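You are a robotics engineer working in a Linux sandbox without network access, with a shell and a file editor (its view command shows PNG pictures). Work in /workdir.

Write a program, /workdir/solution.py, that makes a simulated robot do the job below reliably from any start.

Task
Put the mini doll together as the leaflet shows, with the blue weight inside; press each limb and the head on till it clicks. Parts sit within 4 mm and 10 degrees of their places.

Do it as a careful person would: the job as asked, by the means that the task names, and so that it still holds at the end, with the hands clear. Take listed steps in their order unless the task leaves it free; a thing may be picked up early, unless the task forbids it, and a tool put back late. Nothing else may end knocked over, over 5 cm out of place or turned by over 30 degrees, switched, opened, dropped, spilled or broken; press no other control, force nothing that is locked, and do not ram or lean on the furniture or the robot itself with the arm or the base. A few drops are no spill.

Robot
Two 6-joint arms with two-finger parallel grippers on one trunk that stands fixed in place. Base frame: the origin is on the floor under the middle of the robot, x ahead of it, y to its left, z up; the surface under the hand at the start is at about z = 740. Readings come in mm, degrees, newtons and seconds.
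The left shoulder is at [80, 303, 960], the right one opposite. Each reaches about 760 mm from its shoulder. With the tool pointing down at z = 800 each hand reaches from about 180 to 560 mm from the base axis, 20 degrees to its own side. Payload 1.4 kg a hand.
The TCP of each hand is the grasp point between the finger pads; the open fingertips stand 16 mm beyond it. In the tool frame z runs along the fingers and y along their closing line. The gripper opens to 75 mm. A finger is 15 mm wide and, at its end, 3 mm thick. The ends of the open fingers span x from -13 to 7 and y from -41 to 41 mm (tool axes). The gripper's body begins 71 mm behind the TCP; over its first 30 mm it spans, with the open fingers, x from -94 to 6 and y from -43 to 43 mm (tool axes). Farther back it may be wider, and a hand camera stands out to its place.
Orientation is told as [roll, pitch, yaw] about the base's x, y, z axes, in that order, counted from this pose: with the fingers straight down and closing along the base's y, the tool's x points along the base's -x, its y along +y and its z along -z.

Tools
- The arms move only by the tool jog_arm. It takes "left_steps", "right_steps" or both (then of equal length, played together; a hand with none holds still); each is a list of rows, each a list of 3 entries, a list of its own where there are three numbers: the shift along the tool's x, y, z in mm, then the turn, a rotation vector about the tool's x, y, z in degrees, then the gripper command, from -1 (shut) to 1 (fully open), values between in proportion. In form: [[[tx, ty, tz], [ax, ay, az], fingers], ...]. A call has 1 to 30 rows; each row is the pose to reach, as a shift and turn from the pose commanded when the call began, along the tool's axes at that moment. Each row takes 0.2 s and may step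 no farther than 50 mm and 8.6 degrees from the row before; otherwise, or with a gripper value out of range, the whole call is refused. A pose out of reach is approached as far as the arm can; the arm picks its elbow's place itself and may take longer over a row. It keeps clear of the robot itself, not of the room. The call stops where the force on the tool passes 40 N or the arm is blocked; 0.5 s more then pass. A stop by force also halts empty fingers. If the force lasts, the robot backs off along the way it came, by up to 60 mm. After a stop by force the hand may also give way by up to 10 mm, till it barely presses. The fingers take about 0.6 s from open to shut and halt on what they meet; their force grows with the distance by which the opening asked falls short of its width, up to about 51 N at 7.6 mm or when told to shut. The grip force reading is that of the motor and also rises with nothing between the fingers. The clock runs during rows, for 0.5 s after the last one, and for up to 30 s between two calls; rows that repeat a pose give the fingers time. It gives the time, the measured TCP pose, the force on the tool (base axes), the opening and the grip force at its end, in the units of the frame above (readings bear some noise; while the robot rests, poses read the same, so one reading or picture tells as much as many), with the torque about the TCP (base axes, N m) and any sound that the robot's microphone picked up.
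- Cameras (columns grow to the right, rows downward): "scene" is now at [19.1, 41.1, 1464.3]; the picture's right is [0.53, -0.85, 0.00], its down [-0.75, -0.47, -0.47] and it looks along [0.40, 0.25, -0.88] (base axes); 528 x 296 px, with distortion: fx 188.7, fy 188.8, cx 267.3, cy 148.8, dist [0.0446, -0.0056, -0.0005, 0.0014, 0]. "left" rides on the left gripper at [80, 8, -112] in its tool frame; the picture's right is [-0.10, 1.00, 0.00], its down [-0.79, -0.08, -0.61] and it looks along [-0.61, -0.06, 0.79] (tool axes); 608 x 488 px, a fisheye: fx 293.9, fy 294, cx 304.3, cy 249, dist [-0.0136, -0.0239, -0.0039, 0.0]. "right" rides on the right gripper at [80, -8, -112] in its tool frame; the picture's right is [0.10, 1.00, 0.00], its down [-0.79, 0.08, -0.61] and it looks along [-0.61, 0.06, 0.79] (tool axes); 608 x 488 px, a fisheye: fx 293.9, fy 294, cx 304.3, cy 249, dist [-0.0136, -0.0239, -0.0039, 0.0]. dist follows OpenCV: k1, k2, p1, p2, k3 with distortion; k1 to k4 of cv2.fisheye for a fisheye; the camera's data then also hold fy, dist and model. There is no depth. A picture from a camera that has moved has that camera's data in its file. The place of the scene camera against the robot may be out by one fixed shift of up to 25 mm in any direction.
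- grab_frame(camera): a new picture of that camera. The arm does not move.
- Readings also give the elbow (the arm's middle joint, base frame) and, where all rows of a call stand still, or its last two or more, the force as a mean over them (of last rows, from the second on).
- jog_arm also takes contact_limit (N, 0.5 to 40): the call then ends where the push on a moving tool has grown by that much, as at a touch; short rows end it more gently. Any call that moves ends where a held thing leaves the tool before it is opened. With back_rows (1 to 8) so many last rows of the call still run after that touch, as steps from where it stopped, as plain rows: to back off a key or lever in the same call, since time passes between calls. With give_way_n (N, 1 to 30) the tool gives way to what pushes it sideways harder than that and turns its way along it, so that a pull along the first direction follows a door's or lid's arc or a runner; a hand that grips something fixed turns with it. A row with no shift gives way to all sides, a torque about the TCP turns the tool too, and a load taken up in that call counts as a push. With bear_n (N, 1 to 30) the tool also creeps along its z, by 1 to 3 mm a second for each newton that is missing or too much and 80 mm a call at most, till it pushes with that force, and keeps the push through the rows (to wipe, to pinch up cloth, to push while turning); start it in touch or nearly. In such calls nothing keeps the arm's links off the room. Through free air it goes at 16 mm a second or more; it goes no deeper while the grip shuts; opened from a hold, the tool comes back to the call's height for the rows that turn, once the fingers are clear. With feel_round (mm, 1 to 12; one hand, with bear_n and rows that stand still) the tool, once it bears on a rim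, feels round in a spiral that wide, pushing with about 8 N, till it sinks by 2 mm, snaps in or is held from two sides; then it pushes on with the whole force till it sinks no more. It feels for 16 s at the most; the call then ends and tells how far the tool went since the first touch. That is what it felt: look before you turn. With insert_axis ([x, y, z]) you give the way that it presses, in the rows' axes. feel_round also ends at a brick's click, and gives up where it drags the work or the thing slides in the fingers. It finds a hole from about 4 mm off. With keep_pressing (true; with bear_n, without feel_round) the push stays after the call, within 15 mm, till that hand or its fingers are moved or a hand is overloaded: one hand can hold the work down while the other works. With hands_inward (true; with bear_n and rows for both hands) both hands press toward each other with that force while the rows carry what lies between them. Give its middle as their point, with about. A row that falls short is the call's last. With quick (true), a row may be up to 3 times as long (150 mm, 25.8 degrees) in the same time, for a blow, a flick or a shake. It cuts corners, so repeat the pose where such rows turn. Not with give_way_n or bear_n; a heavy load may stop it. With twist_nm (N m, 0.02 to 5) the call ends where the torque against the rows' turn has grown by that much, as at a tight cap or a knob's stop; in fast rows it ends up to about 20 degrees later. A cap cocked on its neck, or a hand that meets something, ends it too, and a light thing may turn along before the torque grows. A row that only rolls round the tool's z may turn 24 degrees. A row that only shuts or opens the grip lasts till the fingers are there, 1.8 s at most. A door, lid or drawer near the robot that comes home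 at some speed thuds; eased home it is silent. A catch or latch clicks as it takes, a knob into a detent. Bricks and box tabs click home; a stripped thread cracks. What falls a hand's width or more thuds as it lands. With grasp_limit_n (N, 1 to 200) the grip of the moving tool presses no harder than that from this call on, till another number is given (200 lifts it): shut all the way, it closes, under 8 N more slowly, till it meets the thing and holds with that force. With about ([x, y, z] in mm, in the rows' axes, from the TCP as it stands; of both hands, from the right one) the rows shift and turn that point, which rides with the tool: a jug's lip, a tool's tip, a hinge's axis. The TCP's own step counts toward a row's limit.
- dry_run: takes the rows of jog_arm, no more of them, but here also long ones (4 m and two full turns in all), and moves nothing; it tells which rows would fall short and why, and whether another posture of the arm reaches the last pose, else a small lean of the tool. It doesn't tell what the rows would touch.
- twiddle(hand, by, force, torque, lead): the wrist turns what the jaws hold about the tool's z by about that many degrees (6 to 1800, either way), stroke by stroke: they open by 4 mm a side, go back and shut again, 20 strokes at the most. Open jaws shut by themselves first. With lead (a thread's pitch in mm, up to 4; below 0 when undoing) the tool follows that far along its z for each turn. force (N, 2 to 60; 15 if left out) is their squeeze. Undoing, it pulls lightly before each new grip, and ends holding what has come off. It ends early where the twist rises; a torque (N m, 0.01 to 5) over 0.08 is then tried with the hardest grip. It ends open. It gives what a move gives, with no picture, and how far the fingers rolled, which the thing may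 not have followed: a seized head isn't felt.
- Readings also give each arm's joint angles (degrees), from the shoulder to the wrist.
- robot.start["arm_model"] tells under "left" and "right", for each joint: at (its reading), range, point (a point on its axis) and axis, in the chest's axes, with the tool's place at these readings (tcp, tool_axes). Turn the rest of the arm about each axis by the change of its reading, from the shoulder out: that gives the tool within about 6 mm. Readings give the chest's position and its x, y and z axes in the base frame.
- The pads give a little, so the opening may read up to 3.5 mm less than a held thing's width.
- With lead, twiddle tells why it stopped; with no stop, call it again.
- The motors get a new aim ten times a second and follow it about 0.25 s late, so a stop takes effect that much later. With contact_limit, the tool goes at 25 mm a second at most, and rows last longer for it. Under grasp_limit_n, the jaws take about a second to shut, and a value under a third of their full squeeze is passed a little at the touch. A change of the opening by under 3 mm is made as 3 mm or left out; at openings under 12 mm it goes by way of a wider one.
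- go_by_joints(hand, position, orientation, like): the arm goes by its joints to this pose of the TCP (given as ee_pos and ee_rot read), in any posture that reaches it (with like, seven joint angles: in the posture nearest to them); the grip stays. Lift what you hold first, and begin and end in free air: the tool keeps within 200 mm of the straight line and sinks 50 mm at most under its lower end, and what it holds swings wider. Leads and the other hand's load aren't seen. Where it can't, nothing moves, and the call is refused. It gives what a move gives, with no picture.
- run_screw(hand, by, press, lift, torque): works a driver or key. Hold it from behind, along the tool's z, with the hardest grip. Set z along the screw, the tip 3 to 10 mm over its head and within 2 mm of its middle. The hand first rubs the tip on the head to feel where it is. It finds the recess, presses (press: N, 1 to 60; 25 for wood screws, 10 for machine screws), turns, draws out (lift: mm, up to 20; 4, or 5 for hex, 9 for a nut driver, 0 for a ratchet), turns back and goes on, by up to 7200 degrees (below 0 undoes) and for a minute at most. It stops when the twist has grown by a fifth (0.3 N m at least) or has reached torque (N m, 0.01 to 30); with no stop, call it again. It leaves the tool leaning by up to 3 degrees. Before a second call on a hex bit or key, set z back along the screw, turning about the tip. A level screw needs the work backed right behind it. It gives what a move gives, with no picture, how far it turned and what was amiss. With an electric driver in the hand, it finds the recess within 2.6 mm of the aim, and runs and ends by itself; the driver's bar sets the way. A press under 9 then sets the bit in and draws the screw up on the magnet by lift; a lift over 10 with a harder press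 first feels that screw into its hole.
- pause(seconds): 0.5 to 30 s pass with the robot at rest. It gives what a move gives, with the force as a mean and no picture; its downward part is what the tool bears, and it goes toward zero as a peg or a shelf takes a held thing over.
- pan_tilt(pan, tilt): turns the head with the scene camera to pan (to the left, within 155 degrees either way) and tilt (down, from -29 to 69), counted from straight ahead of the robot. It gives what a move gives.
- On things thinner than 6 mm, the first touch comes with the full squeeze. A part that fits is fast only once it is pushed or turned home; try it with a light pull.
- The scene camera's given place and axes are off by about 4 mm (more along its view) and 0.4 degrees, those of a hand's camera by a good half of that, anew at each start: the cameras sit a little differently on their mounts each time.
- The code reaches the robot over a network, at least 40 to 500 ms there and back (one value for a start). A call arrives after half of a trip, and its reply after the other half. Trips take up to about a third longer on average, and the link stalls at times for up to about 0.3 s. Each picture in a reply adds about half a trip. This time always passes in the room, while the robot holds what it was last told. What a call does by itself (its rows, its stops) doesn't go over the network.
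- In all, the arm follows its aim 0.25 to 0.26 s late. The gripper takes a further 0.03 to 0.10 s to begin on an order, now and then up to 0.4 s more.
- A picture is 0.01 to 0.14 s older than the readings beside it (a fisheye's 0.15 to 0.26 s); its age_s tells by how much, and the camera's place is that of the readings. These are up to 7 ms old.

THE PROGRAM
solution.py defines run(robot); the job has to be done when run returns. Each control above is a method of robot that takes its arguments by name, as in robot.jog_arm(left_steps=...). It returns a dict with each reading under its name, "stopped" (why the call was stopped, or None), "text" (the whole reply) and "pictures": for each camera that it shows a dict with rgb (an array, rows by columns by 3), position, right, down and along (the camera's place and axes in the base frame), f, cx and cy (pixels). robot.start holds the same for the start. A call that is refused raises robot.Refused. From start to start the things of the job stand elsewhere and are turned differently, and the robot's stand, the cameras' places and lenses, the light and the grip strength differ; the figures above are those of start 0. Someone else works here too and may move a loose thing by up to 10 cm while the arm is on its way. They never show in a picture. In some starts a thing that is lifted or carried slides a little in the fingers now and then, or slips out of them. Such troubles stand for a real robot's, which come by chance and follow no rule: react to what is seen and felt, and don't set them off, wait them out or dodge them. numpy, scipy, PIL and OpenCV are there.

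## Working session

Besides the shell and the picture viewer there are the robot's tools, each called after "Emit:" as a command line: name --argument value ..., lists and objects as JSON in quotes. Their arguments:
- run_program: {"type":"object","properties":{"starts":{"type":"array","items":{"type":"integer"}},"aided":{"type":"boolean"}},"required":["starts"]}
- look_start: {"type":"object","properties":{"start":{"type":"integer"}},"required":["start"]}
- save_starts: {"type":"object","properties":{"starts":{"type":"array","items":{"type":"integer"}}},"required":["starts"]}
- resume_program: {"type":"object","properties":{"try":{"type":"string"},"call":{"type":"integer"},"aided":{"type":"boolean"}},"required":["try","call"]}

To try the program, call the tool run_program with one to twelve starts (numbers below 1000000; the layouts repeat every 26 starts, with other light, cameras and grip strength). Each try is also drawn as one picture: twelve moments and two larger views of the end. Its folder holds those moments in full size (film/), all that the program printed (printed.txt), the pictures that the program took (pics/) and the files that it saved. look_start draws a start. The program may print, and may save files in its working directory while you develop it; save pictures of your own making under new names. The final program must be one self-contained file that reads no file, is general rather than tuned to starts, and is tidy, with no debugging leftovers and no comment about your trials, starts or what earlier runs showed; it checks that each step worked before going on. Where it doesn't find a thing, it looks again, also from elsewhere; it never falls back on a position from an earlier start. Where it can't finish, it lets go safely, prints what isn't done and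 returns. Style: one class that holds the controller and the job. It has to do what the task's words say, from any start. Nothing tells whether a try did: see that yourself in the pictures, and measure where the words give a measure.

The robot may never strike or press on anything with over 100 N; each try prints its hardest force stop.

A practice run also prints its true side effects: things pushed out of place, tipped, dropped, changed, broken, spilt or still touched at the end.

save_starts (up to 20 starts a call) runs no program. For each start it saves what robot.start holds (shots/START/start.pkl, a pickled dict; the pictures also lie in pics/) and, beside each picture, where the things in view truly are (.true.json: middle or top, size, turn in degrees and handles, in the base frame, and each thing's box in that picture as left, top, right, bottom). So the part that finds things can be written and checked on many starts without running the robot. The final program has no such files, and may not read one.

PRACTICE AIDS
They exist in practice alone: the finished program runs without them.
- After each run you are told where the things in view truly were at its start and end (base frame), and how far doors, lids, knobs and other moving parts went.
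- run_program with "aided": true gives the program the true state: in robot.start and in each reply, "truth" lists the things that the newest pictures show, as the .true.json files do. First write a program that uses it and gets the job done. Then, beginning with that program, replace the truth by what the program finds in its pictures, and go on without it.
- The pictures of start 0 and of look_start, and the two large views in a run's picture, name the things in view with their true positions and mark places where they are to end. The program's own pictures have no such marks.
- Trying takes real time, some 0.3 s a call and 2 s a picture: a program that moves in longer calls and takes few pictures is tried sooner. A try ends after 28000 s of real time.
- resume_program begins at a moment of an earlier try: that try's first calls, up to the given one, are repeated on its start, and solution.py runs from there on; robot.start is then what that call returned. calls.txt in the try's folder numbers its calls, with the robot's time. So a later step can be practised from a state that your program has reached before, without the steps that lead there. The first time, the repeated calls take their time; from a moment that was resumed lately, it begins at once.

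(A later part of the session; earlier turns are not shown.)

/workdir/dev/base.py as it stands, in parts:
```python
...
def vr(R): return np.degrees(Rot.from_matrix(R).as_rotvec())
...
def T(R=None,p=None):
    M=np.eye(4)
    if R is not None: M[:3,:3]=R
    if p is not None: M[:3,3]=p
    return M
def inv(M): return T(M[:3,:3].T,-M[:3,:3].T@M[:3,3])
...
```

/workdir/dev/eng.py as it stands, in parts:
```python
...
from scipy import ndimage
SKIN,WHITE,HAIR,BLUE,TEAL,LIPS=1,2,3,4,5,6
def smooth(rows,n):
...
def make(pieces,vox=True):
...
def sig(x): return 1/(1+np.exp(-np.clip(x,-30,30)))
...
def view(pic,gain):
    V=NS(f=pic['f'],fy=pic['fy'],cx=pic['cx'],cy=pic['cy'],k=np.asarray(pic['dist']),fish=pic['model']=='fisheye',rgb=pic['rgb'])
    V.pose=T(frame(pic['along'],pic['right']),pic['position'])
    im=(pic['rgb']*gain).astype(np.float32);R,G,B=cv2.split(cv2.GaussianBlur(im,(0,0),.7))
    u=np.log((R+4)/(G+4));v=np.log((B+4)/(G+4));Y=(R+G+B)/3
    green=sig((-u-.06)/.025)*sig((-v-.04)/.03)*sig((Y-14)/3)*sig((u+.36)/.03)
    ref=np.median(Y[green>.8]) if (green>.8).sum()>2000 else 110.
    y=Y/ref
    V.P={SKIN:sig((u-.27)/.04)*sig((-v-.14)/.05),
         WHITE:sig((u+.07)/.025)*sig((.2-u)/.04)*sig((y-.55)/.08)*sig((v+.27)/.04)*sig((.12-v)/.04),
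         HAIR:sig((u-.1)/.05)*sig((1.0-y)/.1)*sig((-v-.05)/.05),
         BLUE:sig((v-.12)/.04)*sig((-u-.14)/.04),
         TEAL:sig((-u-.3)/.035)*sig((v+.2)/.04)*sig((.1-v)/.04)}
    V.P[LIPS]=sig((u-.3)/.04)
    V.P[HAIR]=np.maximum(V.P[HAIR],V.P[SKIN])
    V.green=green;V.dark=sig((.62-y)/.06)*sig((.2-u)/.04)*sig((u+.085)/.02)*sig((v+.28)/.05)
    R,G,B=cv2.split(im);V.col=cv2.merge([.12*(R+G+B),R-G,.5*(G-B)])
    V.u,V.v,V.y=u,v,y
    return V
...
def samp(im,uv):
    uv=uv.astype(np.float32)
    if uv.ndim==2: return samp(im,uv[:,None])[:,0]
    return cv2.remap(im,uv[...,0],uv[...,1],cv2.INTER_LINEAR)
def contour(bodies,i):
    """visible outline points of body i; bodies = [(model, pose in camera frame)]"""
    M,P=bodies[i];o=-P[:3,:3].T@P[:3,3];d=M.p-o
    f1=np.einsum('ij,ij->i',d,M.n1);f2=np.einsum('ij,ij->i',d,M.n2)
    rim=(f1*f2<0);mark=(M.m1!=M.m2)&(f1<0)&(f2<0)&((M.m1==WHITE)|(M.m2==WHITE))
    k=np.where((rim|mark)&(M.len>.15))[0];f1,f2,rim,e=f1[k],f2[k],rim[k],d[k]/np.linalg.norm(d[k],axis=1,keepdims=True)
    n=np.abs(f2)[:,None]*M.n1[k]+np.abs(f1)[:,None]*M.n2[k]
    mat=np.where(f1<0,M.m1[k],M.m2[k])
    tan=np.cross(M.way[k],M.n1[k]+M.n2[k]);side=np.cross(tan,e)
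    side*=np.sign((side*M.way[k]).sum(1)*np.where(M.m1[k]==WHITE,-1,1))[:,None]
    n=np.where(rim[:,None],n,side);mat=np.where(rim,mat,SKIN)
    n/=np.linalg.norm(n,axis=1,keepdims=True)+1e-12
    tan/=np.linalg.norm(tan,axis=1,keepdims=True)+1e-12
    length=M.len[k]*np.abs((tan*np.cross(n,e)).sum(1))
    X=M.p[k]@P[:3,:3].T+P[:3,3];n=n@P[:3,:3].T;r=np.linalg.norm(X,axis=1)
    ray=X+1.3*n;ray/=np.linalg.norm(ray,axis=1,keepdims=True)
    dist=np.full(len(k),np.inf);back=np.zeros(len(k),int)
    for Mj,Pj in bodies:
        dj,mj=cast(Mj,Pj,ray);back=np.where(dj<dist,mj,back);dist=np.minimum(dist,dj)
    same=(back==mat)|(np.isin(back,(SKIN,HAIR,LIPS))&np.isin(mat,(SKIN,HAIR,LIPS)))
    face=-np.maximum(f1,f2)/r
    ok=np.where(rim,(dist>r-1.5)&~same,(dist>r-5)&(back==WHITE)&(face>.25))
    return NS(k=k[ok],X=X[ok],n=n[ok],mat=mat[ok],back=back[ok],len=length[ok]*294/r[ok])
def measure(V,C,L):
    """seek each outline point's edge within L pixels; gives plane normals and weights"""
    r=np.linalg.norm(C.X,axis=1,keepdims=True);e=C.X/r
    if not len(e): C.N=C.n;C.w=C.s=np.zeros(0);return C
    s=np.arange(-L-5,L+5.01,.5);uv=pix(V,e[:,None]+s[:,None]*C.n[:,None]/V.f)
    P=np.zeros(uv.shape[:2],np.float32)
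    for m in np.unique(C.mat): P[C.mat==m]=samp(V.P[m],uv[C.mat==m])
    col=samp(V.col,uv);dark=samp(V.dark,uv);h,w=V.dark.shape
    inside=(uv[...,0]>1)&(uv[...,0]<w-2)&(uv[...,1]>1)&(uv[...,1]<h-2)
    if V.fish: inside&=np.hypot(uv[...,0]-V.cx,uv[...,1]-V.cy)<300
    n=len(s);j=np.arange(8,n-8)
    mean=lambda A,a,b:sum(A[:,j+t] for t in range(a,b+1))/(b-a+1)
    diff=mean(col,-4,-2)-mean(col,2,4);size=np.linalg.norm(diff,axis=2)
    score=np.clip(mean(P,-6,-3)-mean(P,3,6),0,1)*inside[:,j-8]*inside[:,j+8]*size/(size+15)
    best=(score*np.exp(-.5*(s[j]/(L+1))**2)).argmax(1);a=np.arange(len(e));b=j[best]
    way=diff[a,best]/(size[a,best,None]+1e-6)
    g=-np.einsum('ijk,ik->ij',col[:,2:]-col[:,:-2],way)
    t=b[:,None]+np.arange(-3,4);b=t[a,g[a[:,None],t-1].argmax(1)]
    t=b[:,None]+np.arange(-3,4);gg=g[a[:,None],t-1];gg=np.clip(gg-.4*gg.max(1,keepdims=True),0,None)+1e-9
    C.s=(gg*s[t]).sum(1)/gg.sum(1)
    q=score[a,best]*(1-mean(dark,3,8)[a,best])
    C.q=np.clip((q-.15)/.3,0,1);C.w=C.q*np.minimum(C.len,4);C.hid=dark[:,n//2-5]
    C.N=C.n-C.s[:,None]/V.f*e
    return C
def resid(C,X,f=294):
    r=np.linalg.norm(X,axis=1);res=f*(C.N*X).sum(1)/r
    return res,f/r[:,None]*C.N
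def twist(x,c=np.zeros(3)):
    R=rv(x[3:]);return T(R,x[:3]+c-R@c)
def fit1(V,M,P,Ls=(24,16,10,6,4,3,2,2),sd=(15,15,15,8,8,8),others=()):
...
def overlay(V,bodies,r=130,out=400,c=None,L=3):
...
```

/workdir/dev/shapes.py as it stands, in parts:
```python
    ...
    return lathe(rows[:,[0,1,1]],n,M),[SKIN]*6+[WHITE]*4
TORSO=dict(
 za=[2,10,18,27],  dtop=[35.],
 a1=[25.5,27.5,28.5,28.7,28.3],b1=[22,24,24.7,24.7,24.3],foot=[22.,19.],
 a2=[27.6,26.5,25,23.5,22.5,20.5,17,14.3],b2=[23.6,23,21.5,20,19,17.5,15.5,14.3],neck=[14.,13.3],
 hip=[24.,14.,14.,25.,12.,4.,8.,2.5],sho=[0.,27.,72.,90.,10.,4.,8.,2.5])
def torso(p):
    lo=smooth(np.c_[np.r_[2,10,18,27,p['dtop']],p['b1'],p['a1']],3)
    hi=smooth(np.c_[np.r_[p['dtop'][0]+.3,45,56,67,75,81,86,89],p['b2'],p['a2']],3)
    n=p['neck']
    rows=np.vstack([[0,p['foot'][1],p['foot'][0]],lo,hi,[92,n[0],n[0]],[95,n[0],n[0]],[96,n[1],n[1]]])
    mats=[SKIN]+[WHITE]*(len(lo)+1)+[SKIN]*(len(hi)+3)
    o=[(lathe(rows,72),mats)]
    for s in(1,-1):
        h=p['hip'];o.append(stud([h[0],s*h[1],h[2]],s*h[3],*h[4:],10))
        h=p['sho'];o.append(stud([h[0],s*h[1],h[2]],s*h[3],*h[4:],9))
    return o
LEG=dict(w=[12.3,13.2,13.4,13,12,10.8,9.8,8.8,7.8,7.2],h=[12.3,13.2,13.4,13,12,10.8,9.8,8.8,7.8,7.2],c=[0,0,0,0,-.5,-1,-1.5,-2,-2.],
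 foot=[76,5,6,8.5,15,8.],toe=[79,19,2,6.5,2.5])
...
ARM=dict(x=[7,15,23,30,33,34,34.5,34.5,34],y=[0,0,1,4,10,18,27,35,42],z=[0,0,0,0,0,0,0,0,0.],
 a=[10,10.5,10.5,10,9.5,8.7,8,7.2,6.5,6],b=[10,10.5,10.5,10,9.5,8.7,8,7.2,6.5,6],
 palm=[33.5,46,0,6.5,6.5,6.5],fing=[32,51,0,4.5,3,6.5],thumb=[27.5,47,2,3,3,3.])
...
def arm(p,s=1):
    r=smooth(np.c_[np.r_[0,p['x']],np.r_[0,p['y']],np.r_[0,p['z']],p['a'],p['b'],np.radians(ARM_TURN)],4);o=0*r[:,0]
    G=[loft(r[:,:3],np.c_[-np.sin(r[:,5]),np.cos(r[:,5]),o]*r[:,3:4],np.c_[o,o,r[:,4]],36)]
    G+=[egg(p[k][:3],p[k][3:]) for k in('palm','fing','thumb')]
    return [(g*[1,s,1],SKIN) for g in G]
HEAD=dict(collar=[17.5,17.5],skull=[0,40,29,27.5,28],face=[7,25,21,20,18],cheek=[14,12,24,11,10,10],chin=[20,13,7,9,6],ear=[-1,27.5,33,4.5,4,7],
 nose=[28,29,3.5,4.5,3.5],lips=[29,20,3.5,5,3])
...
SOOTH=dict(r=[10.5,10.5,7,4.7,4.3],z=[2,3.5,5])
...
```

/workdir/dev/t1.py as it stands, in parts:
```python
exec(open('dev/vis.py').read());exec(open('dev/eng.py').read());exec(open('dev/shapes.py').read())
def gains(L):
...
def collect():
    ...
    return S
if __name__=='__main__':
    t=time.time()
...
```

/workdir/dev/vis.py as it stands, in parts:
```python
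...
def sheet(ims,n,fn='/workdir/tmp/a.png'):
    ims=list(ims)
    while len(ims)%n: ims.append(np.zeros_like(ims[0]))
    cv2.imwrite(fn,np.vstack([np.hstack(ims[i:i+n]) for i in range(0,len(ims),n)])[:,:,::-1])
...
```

View /workdir/tmp/a.png

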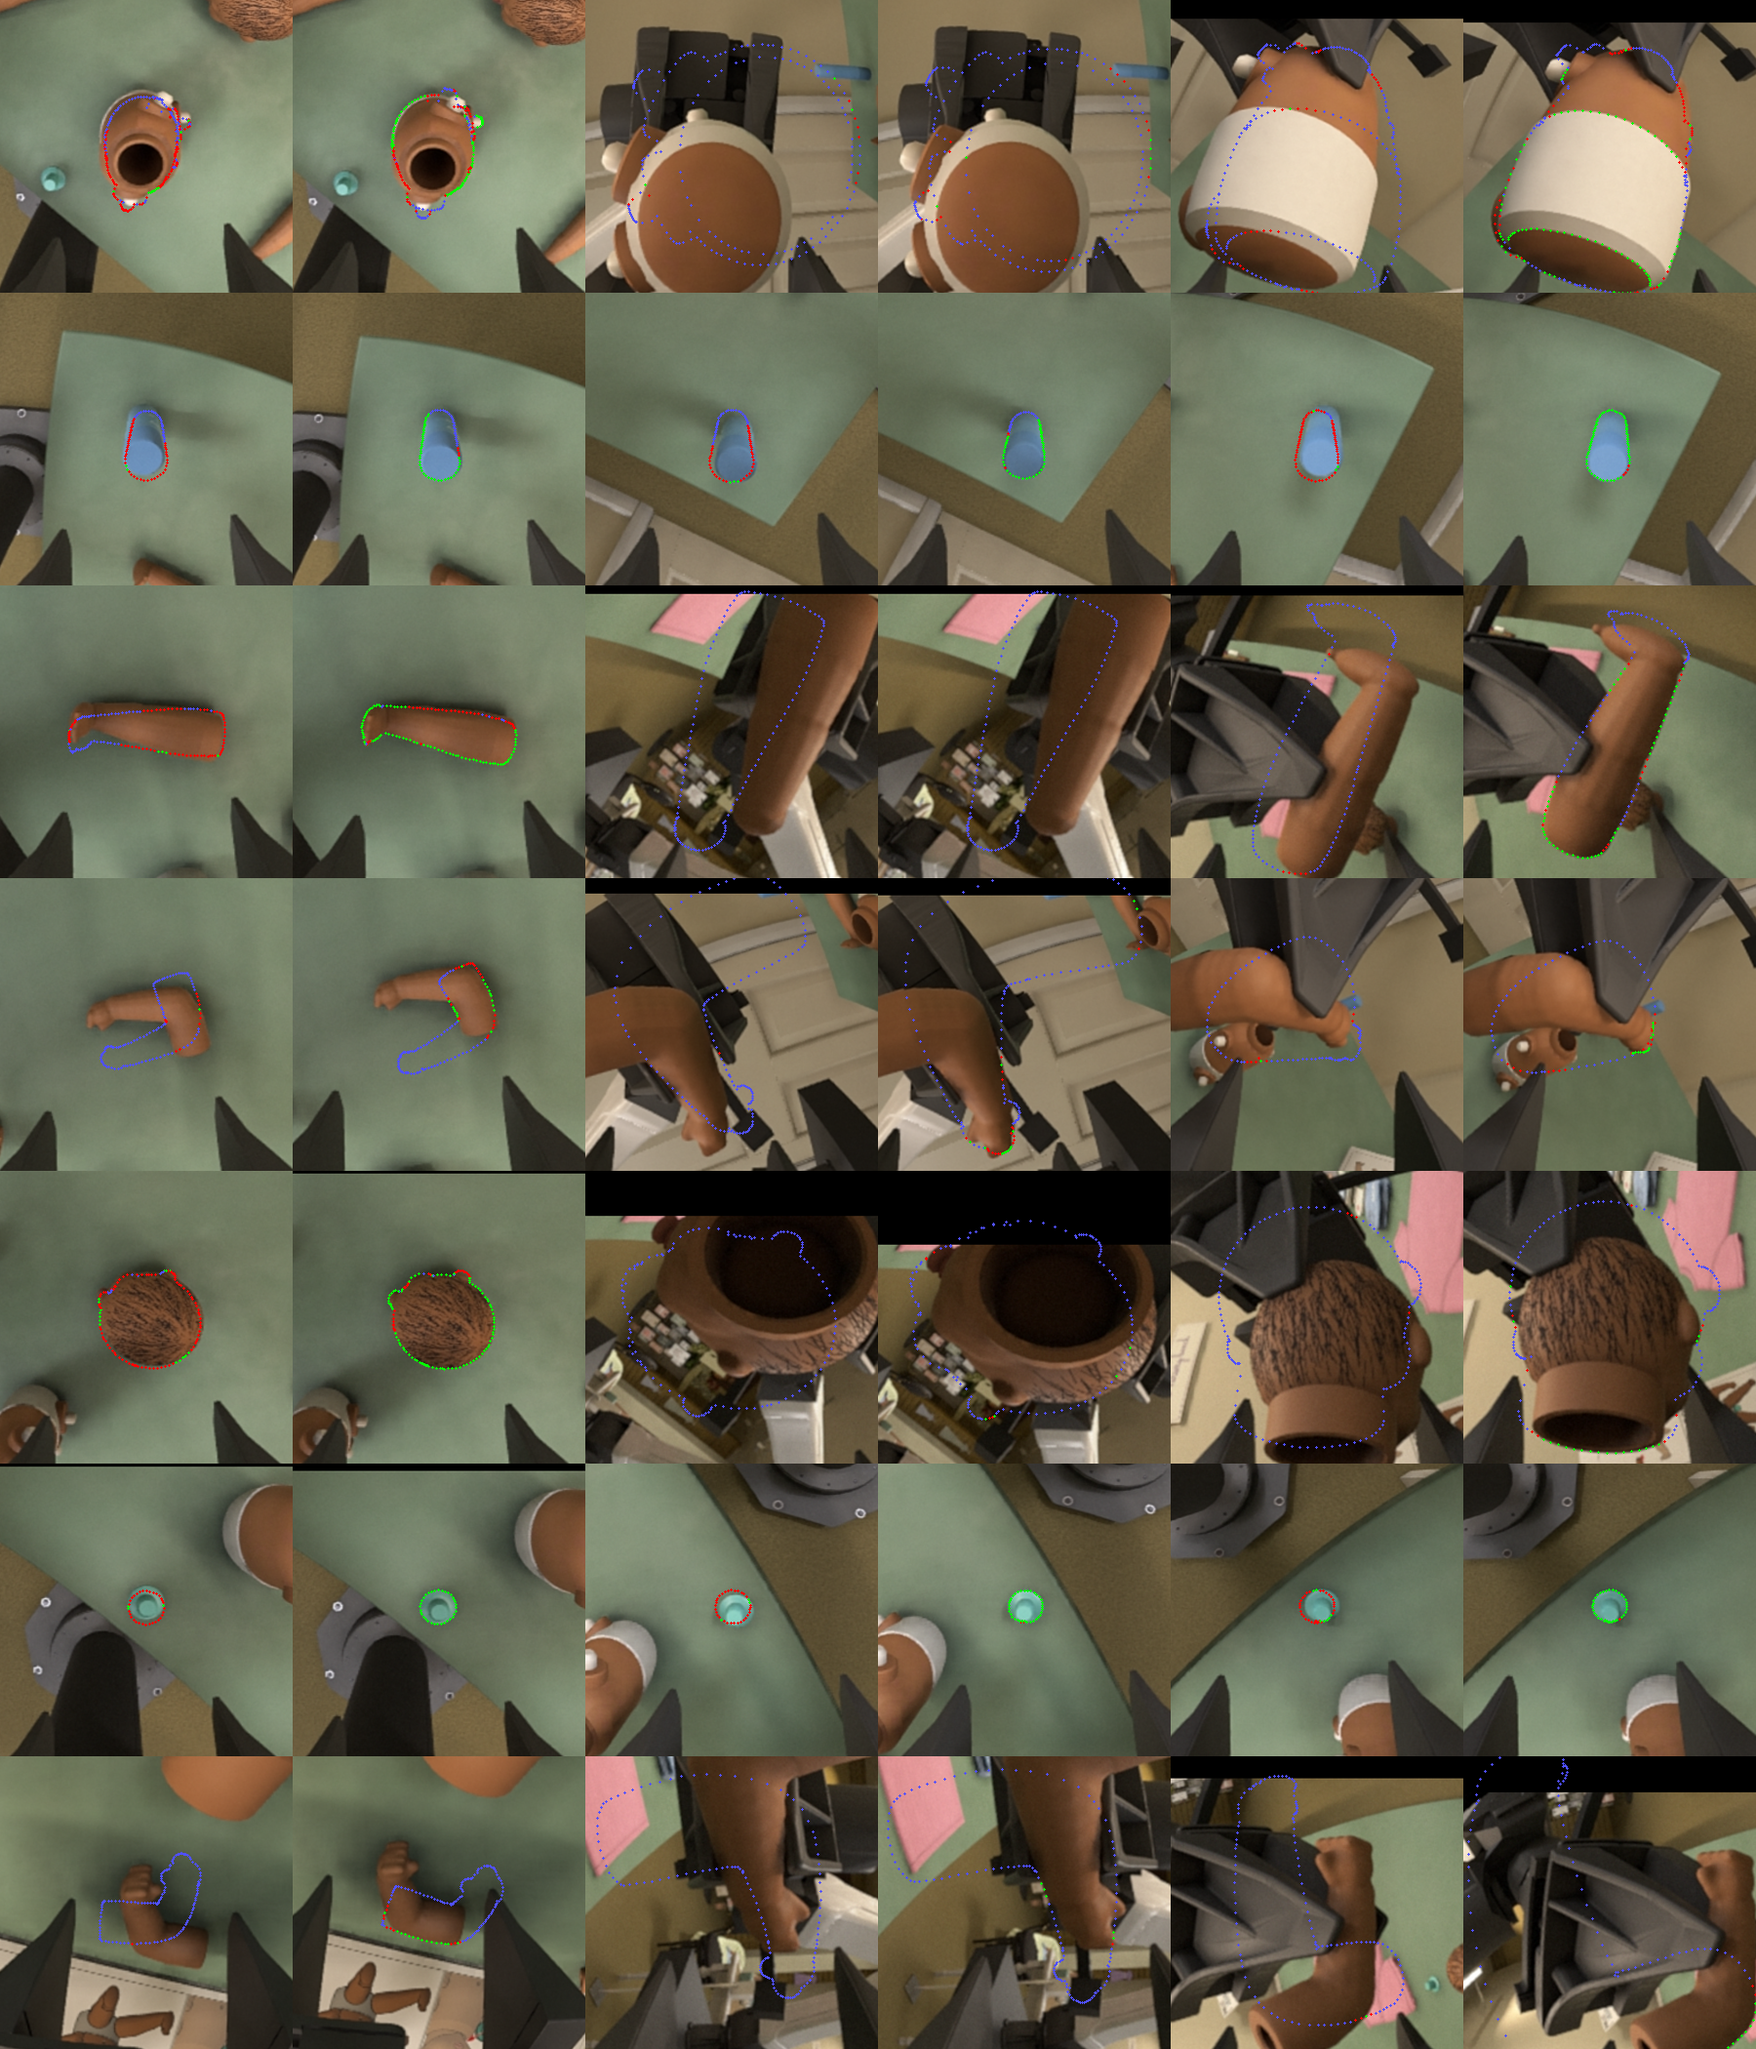

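```bash
cd /workdir; sed -i 's/s=1 if t\[.tilt.\]==94 else -1/s=-1 if t["tilt"]==94 else 1/' dev/t1.py; sed -i 's/BLUE:sig((v-.12)\/.04)\*sig((-u-.14)\/.04)/BLUE:sig((v-.03)\/.035)*sig((-u-.14)\/.04)/' dev/eng.py
cat > dev/shapefit.py <<'E'
import sys
__n=__name__;__name__='x';exec(open('dev/t1.py').read());__name__=__n
from scipy import sparse
FUN=dict(torso=(torso,TORSO),leg=(leg,LEG),armR=(lambda p:arm(p,1),ARM),armL=(lambda p:arm(p,-1),ARM),head=(head,HEAD),soother=(soother,SOOTH))
def quality(C): return (C.w*np.exp(-(C.res/1.5)**2)).sum()/max(np.minimum(C.len,4).sum(),1)
def multi(V,M,P,n,sp,sr,rng):
    best=None;c=P[:3,:3]@M.mid+P[:3,3]
    for i in range(n):
        x=np.r_[rng.normal(0,sp,3),rng.normal(0,sr,3)]*(i>0)
        Q,C=fit1(V,M,twist(x,c)@P,Ls=(28,20,14,10,6,4,3),sd=(12,12,8,6,6,6))
        d=np.linalg.norm(Q[:3,:3]@M.mid+Q[:3,3]-c);a=np.linalg.norm(vr(Q[:3,:3]@P[:3,:3].T))
        q=quality(C)-.03*(d/15)**2-.03*(a/12)**2
        if best is None or q>best[0]: best=(q,Q)
    return best[1]
def flat(p): return np.concatenate([np.asarray(v,float) for v in p.values()])
def unflat(x,p):
    o={};i=0
    for k,v in p.items(): o[k]=x[i:i+len(v)];i+=len(v)
    return o
def shapefit(names,S,p0,fixed,iters,prior=1.5,p=None,extra=None):
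    x0=flat(p0);x=x0.copy() if p is None else flat(p);free=np.array([not((k,i) in fixed or k in fixed) for k,v in p0.items() for i in range(len(v))]);fi=np.where(free)[0]
    for L in iters:
        H=np.eye(len(fi))/prior**2;g=(x-x0)[fi]/prior**2;keep=[];tot=[]
        for n in names:
            f=FUN[n][0];M=make(f(unflat(x,p0)));D=[]
            for i in fi:
                y=x.copy();y[i]+=.05;D.append((make(f(unflat(y,p0)),False).p-M.p)/.05)
            D=np.stack(D,2)
            for it in S[n]:
                V,P=it[:2]
                P,C=fit1(V,M,P,Ls=(L+2,L),sd=(5,5,5,5,5,5));it[1]=P
                if quality(C)<.2: continue
                X=M.p[C.k]@P[:3,:3].T+P[:3,3];c=P[:3,:3]@M.mid+P[:3,3]
                res,gr=resid(C,X);Jp=np.c_[gr,np.cross(X-c,gr)*np.pi/180];Js=np.einsum('ij,ijk->ik',gr@P[:3,:3],D[C.k])
                sg=max(.5,L/4);w=C.w/(1+(res/sg)**2)/sg**2/6
                A=Jp.T@(Jp*w[:,None])+np.eye(6)/25;B=Jp.T@(Js*w[:,None]);a=Jp.T@(w*res);Ai=np.linalg.inv(A)
                H+=Js.T@(Js*w[:,None])-B.T@Ai@B;g+=Js.T@(w*res)-B.T@Ai@a;keep.append((it,Ai,B,a,c));tot.append(np.c_[res,C.w])
        if extra:
            r0=extra(unflat(x,p0));Je=[]
            for i in fi:
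                y=x.copy();y[i]+=.05;Je.append((extra(unflat(y,p0))-r0)/.05)
            Je=np.array(Je).T;H+=Je.T@Je;g+=Je.T@r0
        dx=-np.linalg.solve(H,g);x[fi]+=dx
        for it,Ai,B,a,c in keep: it[1]=twist(-Ai@(a+B@dx),c)@it[1]
        tot=np.vstack(tot);print(L,len(keep),'med',np.median(np.abs(tot[tot[:,1]>.3,0])).round(3),'step',np.abs(dx).max().round(2))
    return unflat(x,p0)
def show(names,S,p,fn='tmp/a.png',out=300,n=7,r=None):
    o=[]
    for k in names:
        M=make(FUN[k][0](p))
        for V,P,_ in S[k]: o.append(overlay(V,[(M,P)],out=out,r=r or 294*M.rad*1.15/np.linalg.norm(P[:3,:3]@M.mid+P[:3,3])))
    sheet(o,n,fn)
def pp(p): print('dict('+','.join('%s=%s'%(k,np.round(v,2).tolist()) for k,v in p.items()).replace(' ','')+')')
if __name__=='__main__':
    S=collect();rng=np.random.default_rng(0)
    for n in FUN:
        M=make(FUN[n][0](FUN[n][1]))
        groups=[];
        for it in S[n]:
            if it[2]=='table': it[1]=multi(it[0],M,it[1],6,5,4,rng);groups.append([])
            else: groups[-1].append(it)
        for g in groups:
            if not g: continue
            P0=[it[1] for it in g];corr=np.eye(4)
            for rnd in range(3):
                Q=[multi(it[0],M,P@corr,10,8,10 if rnd<2 else 5,rng) for it,P in zip(g,P0)]
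                D=np.array([np.r_[(inv(P)@q)[:3,:3]@M.mid+(inv(P)@q)[:3,3]-M.mid,vr((inv(P)@q)[:3,:3])] for P,q in zip(P0,Q)])
                corr=twist(np.median(D,0),M.mid);print(n,np.median(D,0),np.median(np.abs(D-np.median(D,0)),0))
            for it,q in zip(g,Q): it[1]=q
    pickle.dump({n:[it[1] for it in S[n]] for n in S},open('tmp/poses.pkl','wb'))
E
time python3 dev/shapefit.py
cat > dev/sf2.py <<'E'
__name__='y';exec(open('dev/shapefit.py').read())
S=collect();PP=pickle.load(open('tmp/poses.pkl','rb'))
for n in S:
    for it,P in zip(S[n],PP[n]): it[1]=P
def save(): pickle.dump({n:[it[1] for it in S[n]] for n in S},open('tmp/poses.pkl','wb'))
E
python3 -c "
exec(open('dev/sf2.py').read())
p=shapefit(['torso'],S,TORSO,{'za',('sho',0),('sho',3)},[10,10,8,8,6,6,4,4,3,3,3],prior=3);pp(p);show(['torso'],S,p,out=380,n=5);save()
"
```

```text
torso [ 3.89 -2.85  8.26  0.26 -2.27 -1.96] [4.46 5.71 3.69 1.34 3.8  2.96]
torso [ 4.37 -4.08  9.31  0.35 -2.32 -1.66] [3.62 5.04 4.69 1.72 3.01 2.92]
torso [ 5.23 -2.9  10.38 -0.36 -0.78 -1.72] [3.42 5.17 3.23 2.08 2.67 3.16]
leg [-0.43 -2.65  6.8   0.99  2.28 -4.15] [3.24 2.58 1.74 1.04 1.61 1.63]
leg [-0.33 -2.62  6.15  1.6   2.53 -5.47] [3.28 2.05 2.11 0.72 1.76 1.67]
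leg [ 0.1  -2.51  6.25  2.17  2.59 -5.72] [3.26 2.59 2.46 1.19 1.6  1.32]
leg [ 1.9  -1.61  0.22  0.27  1.03 -1.81] [6.14 8.17 2.49 1.71 1.43 2.96]
leg [ 2.68 -3.97 -0.35  0.1   2.08 -2.09] [ 7.23 11.62  2.28  1.77  1.7   3.12]
leg [ 2.9  -4.28 -1.67  0.51  1.43 -2.73] [ 8.72 11.55  1.99  1.92  1.47  2.76]
armR [-7.92 -0.74  8.78 -3.16 -0.23  6.81] [5.96 3.45 4.05 2.57 1.92 4.27]
armR [-15.89   1.7   11.82  -5.41  -0.75  18.12] [2.96 3.03 2.98 1.56 2.06 1.98]
armR [-16.97   0.14  11.89  -6.02   1.94  19.25] [2.28 3.17 3.02 1.76 3.8  1.47]
armL [-4.98 -1.13  3.78  2.8   1.22 -3.02] [5.05 5.92 3.84 2.79 2.62 5.35]
armL [-7.56 -1.68  3.78  4.38  1.64 -4.64] [5.76 5.07 3.49 1.6  2.73 2.87]
armL [-7.89 -1.97  4.01  5.05  1.76 -7.38] [5.59 6.28 3.46 1.7  2.42 3.54]
head [ 0.3  -3.47 -3.42  0.27  1.21 -1.21] [10.7  10.    2.15  2.26  3.26  4.09]
head [ 0.06 -5.3  -3.21  3.28  3.41 -0.82] [10.54  9.01  1.76  2.58  3.18  2.62]
head [ 0.65 -6.95 -3.82  2.3   3.84 -1.1 ] [11.06  7.55  2.3   1.77  2.93  3.49]
10 18 med 1.097 step 2.7
10 18 med 0.567 step 2.7
8 18 med 0.437 step 1.15
8 20 med 0.428 step 2.13
6 20 med 0.401 step 2.55
6 20 med 0.384 step 1.0
4 20 med 0.323 step 0.41
4 20 med 0.304 step 0.4
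3 20 med 0.285 step 0.32
3 20 med 0.278 step 0.21
3 20 med 0.28 step 0.08
dict(za=[2.0,10.0,18.0,27.0],dtop=[35.64],a1=[25.93,28.02,28.59,29.11,29.53],b1=[23.02,24.38,24.95,25.77,25.45],foot=[22.58,19.5],a2=[28.31,28.17,27.14,26.53,24.93,23.19,18.35,16.07],b2=[24.93,24.08,23.57,22.63,22.06,21.43,18.33,16.88],neck=[13.91,12.16],hip=[24.77,15.93,14.79,22.2,12.3,4.61,7.14,2.3],sho=[0.0,28.96,68.22,90.0,9.61,4.66,6.23,2.43])
real	1m3.394s
user	1m1.869s
sys	0m1.716s
```

View /workdir/tmp/a.png

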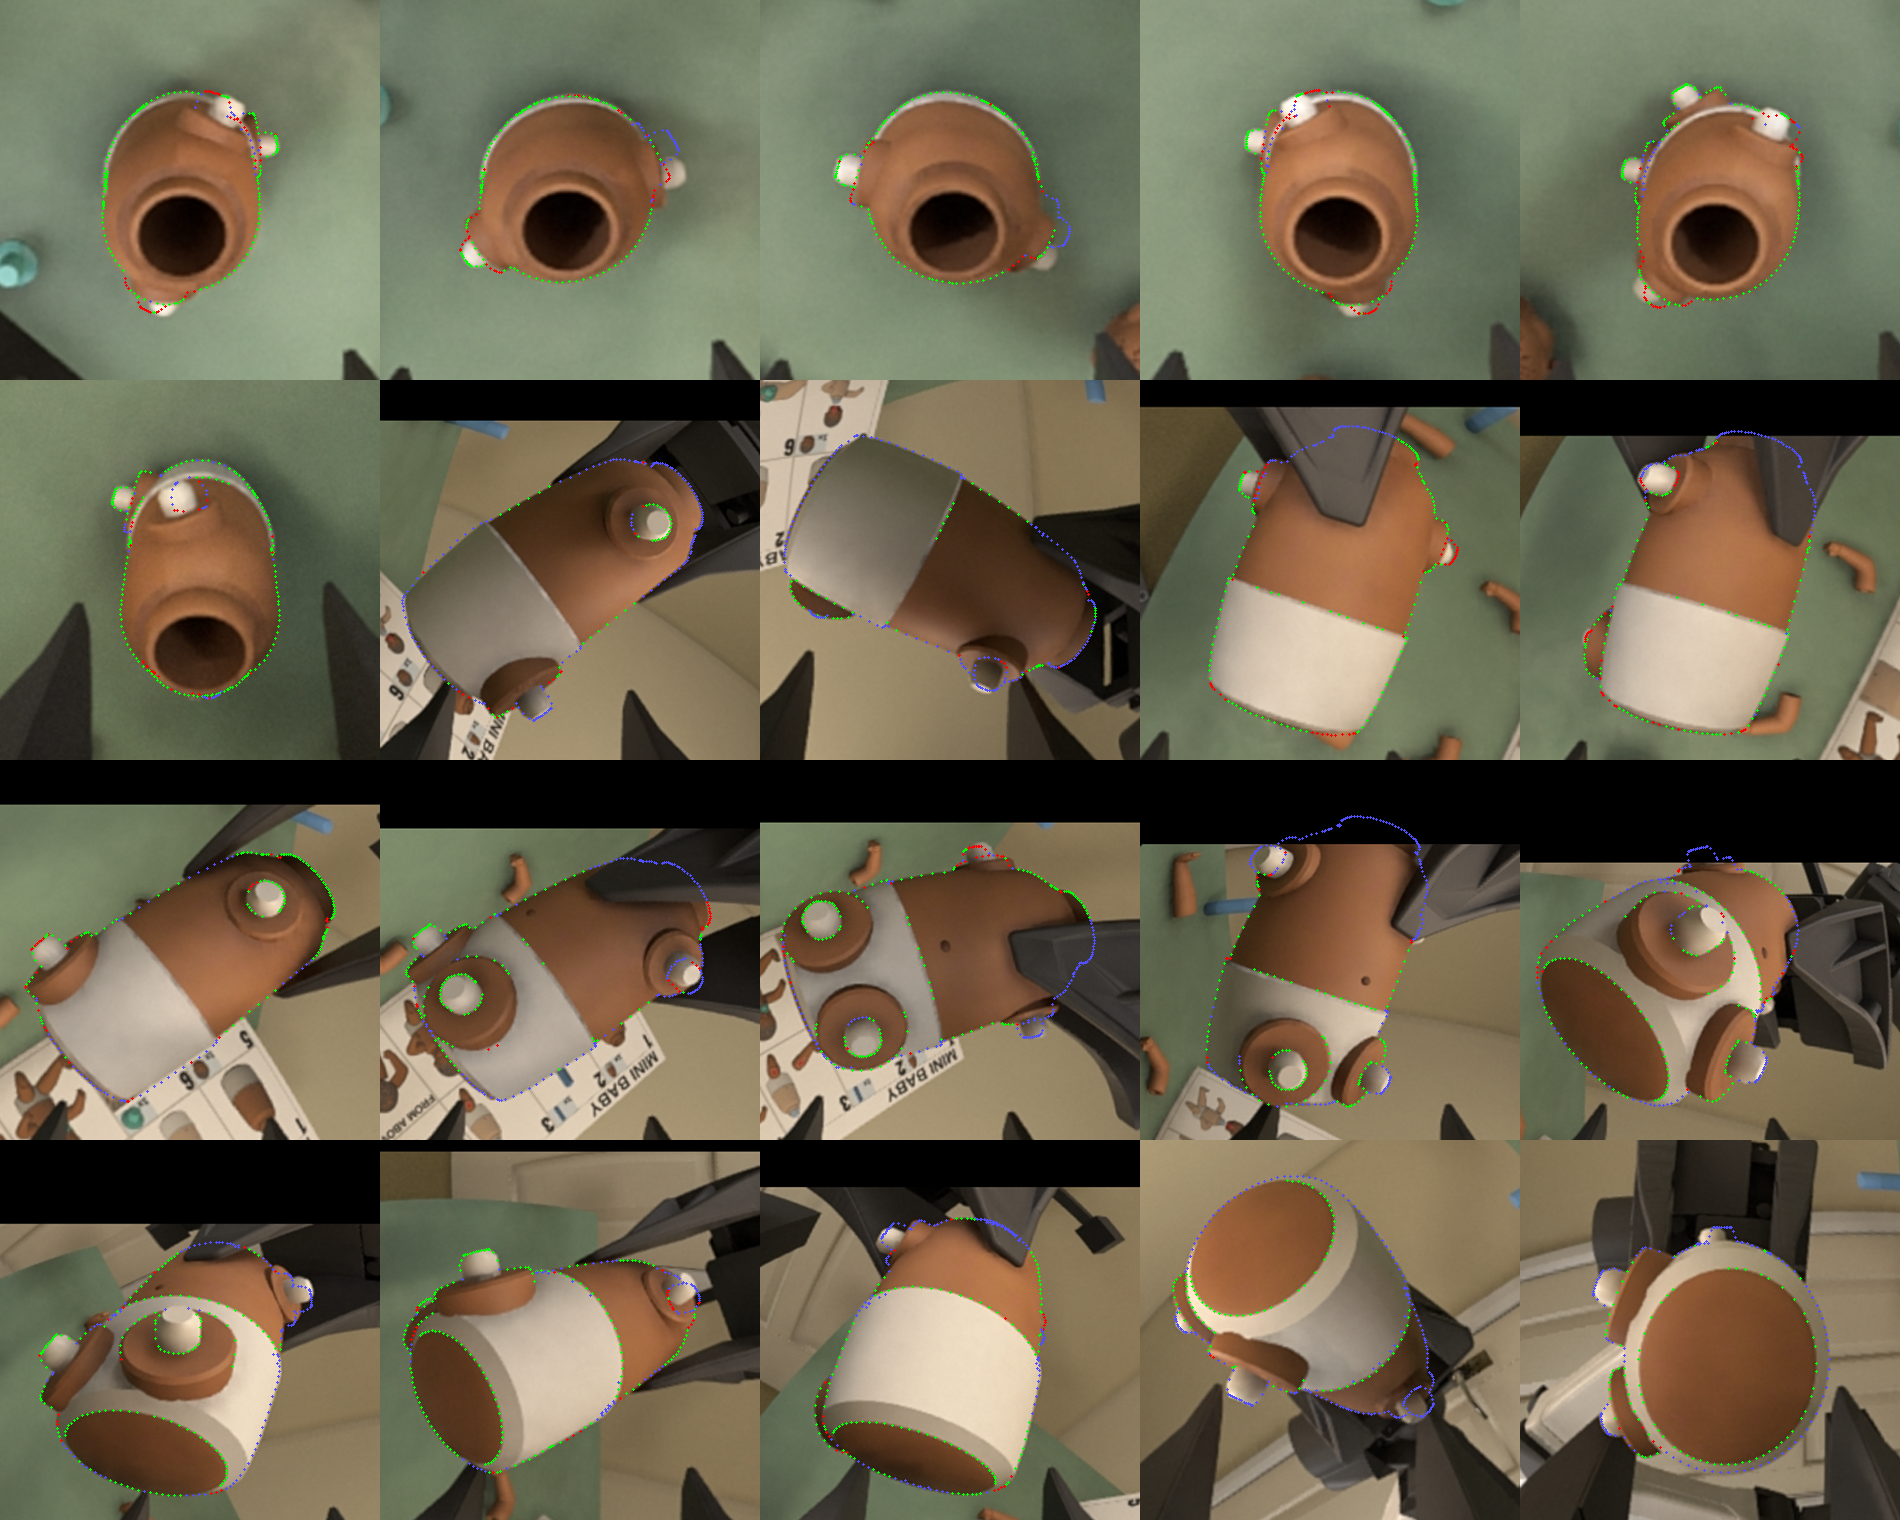

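```bash
cd /workdir; python3 - <<'E'
s=open('dev/eng.py').read()
s=s.replace("SKIN,WHITE,HAIR,BLUE,TEAL,LIPS=1,2,3,4,5,6","SKIN,WHITE,HAIR,BLUE,TEAL,LIPS,HOLE=1,2,3,4,5,6,7")
s=s.replace("    V.P[LIPS]=sig((u-.3)/.04)\n","    V.P[LIPS]=sig((u-.3)/.04);V.P[HOLE]=np.clip(-np.log(y+.02)*.9+.3,0,3)*sig((u-.1)/.05)\n")
s=s.replace("&((M.m1==WHITE)|(M.m2==WHITE))","&((M.m1==WHITE)|(M.m2==WHITE)|(M.m1==HOLE)|(M.m2==HOLE))")
s=s.replace("np.where(M.m1[k]==WHITE,-1,1))[:,None]","np.where((M.m1[k]==WHITE)|(M.m2[k]==HOLE),-1,1))[:,None]")
s=s.replace("mat=np.where(rim,mat,SKIN)","hole=(M.m1[k]==HOLE)|(M.m2[k]==HOLE);mat=np.where(rim,mat,np.where(hole,HOLE,SKIN))")
s=s.replace("(dist>r-5)&(back==WHITE)&(face>.25))","(dist>r-5)&((back==WHITE)|hole)&(face>.25))")
s=s.replace("""    ok=np.where(rim,""","""    flip=(mat==WHITE)&(back==SKIN);mat=np.where(flip,SKIN,mat);n=np.where(flip[:,None],-n,n);back=np.where(flip,WHITE,back)
    ok=np.where(rim,""")
s=s.replace("""    q=score[a,best]*(1-mean(dark,3,8)[a,best])""","""    shade=np.where((C.back==WHITE)[:,None],samp(V.black,uv),dark)
    q=score[a,best]*(1-mean(shade,3,8)[a,best])""")
s=s.replace("V.green=green;V.dark=sig((.62-y)/.06)*sig((.2-u)/.04)*sig((u+.085)/.02)*sig((v+.28)/.05)","grey=sig((.2-u)/.04)*sig((u+.085)/.02)*sig((v+.28)/.05);V.green=green;V.dark=sig((.62-y)/.06)*grey;V.black=sig((.42-y)/.05)*grey")
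open('dev/eng.py','w').write(s)
s=open('dev/shapes.py').read()
s=s.replace("[96,n[1],n[1]]])","[96,n[1],n[1]],[96,n[2],n[2]]])").replace("[SKIN]*(len(hi)+3)","[SKIN]*(len(hi)+3)+[HOLE]")
i=s.index("TORSO=dict(");j=s.index("def torso")
s=s[:i]+"""TORSO=dict(dtop=[35.],a1=[25.5,27.6,28.3,28.8,29],b1=[22.3,23.8,24.4,24.8,25],foot=[22.2,19.2],a2=[28,27.6,26.7,26,24.5,22.5,18,15.],b2=[24.3,23.7,23.1,22.2,21.5,20.5,17.5,15],neck=[14,13.6,11.5],hip=[24.4,15.7,14.5,22.,12.1,4.5,7.,2.3],sho=[5.,28,68.,78.,9.6,4.5,7.,2.3])
"""+s[j:]
open('dev/shapes.py','w').write(s)
E
python3 -c "
exec(open('dev/sf2.py').read())
ex=lambda p:np.array([(p['a1'][-1]-29)/.1,(p['b1'][-1]-25)/.1,(p['hip'][5]-p['sho'][5])/.1,(p['hip'][6]-p['sho'][6])/.1])
p=shapefit(['torso'],S,TORSO,{},[10,8,8,6,6,4,4,3,3,3,2,2],prior=3,extra=ex);pp(p);show(['torso'],S,p,out=380,n=5);save()
"
```

```text
10 18 med 0.544 step 1.61
8 20 med 0.3 step 0.97
8 20 med 0.244 step 0.77
6 20 med 0.229 step 0.93
6 20 med 0.219 step 0.3
4 20 med 0.206 step 0.22
4 20 med 0.201 step 0.14
3 20 med 0.196 step 0.08
3 20 med 0.195 step 0.08
3 20 med 0.192 step 0.06
2 20 med 0.183 step 0.12
2 20 med 0.178 step 0.07
dict(dtop=[35.93],a1=[26.0,28.15,28.73,29.34,29.16],b1=[22.99,24.3,24.96,25.93,25.16],foot=[22.58,19.47],a2=[28.51,28.24,27.38,26.74,25.05,23.15,18.61,16.14],b2=[24.9,24.28,23.62,22.68,22.13,21.44,18.23,16.4],neck=[13.83,12.31,11.21],hip=[24.72,15.91,14.88,22.25,12.33,4.63,7.17,2.26],sho=[2.96,28.35,68.4,76.64,10.33,4.65,7.16,2.49])
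```

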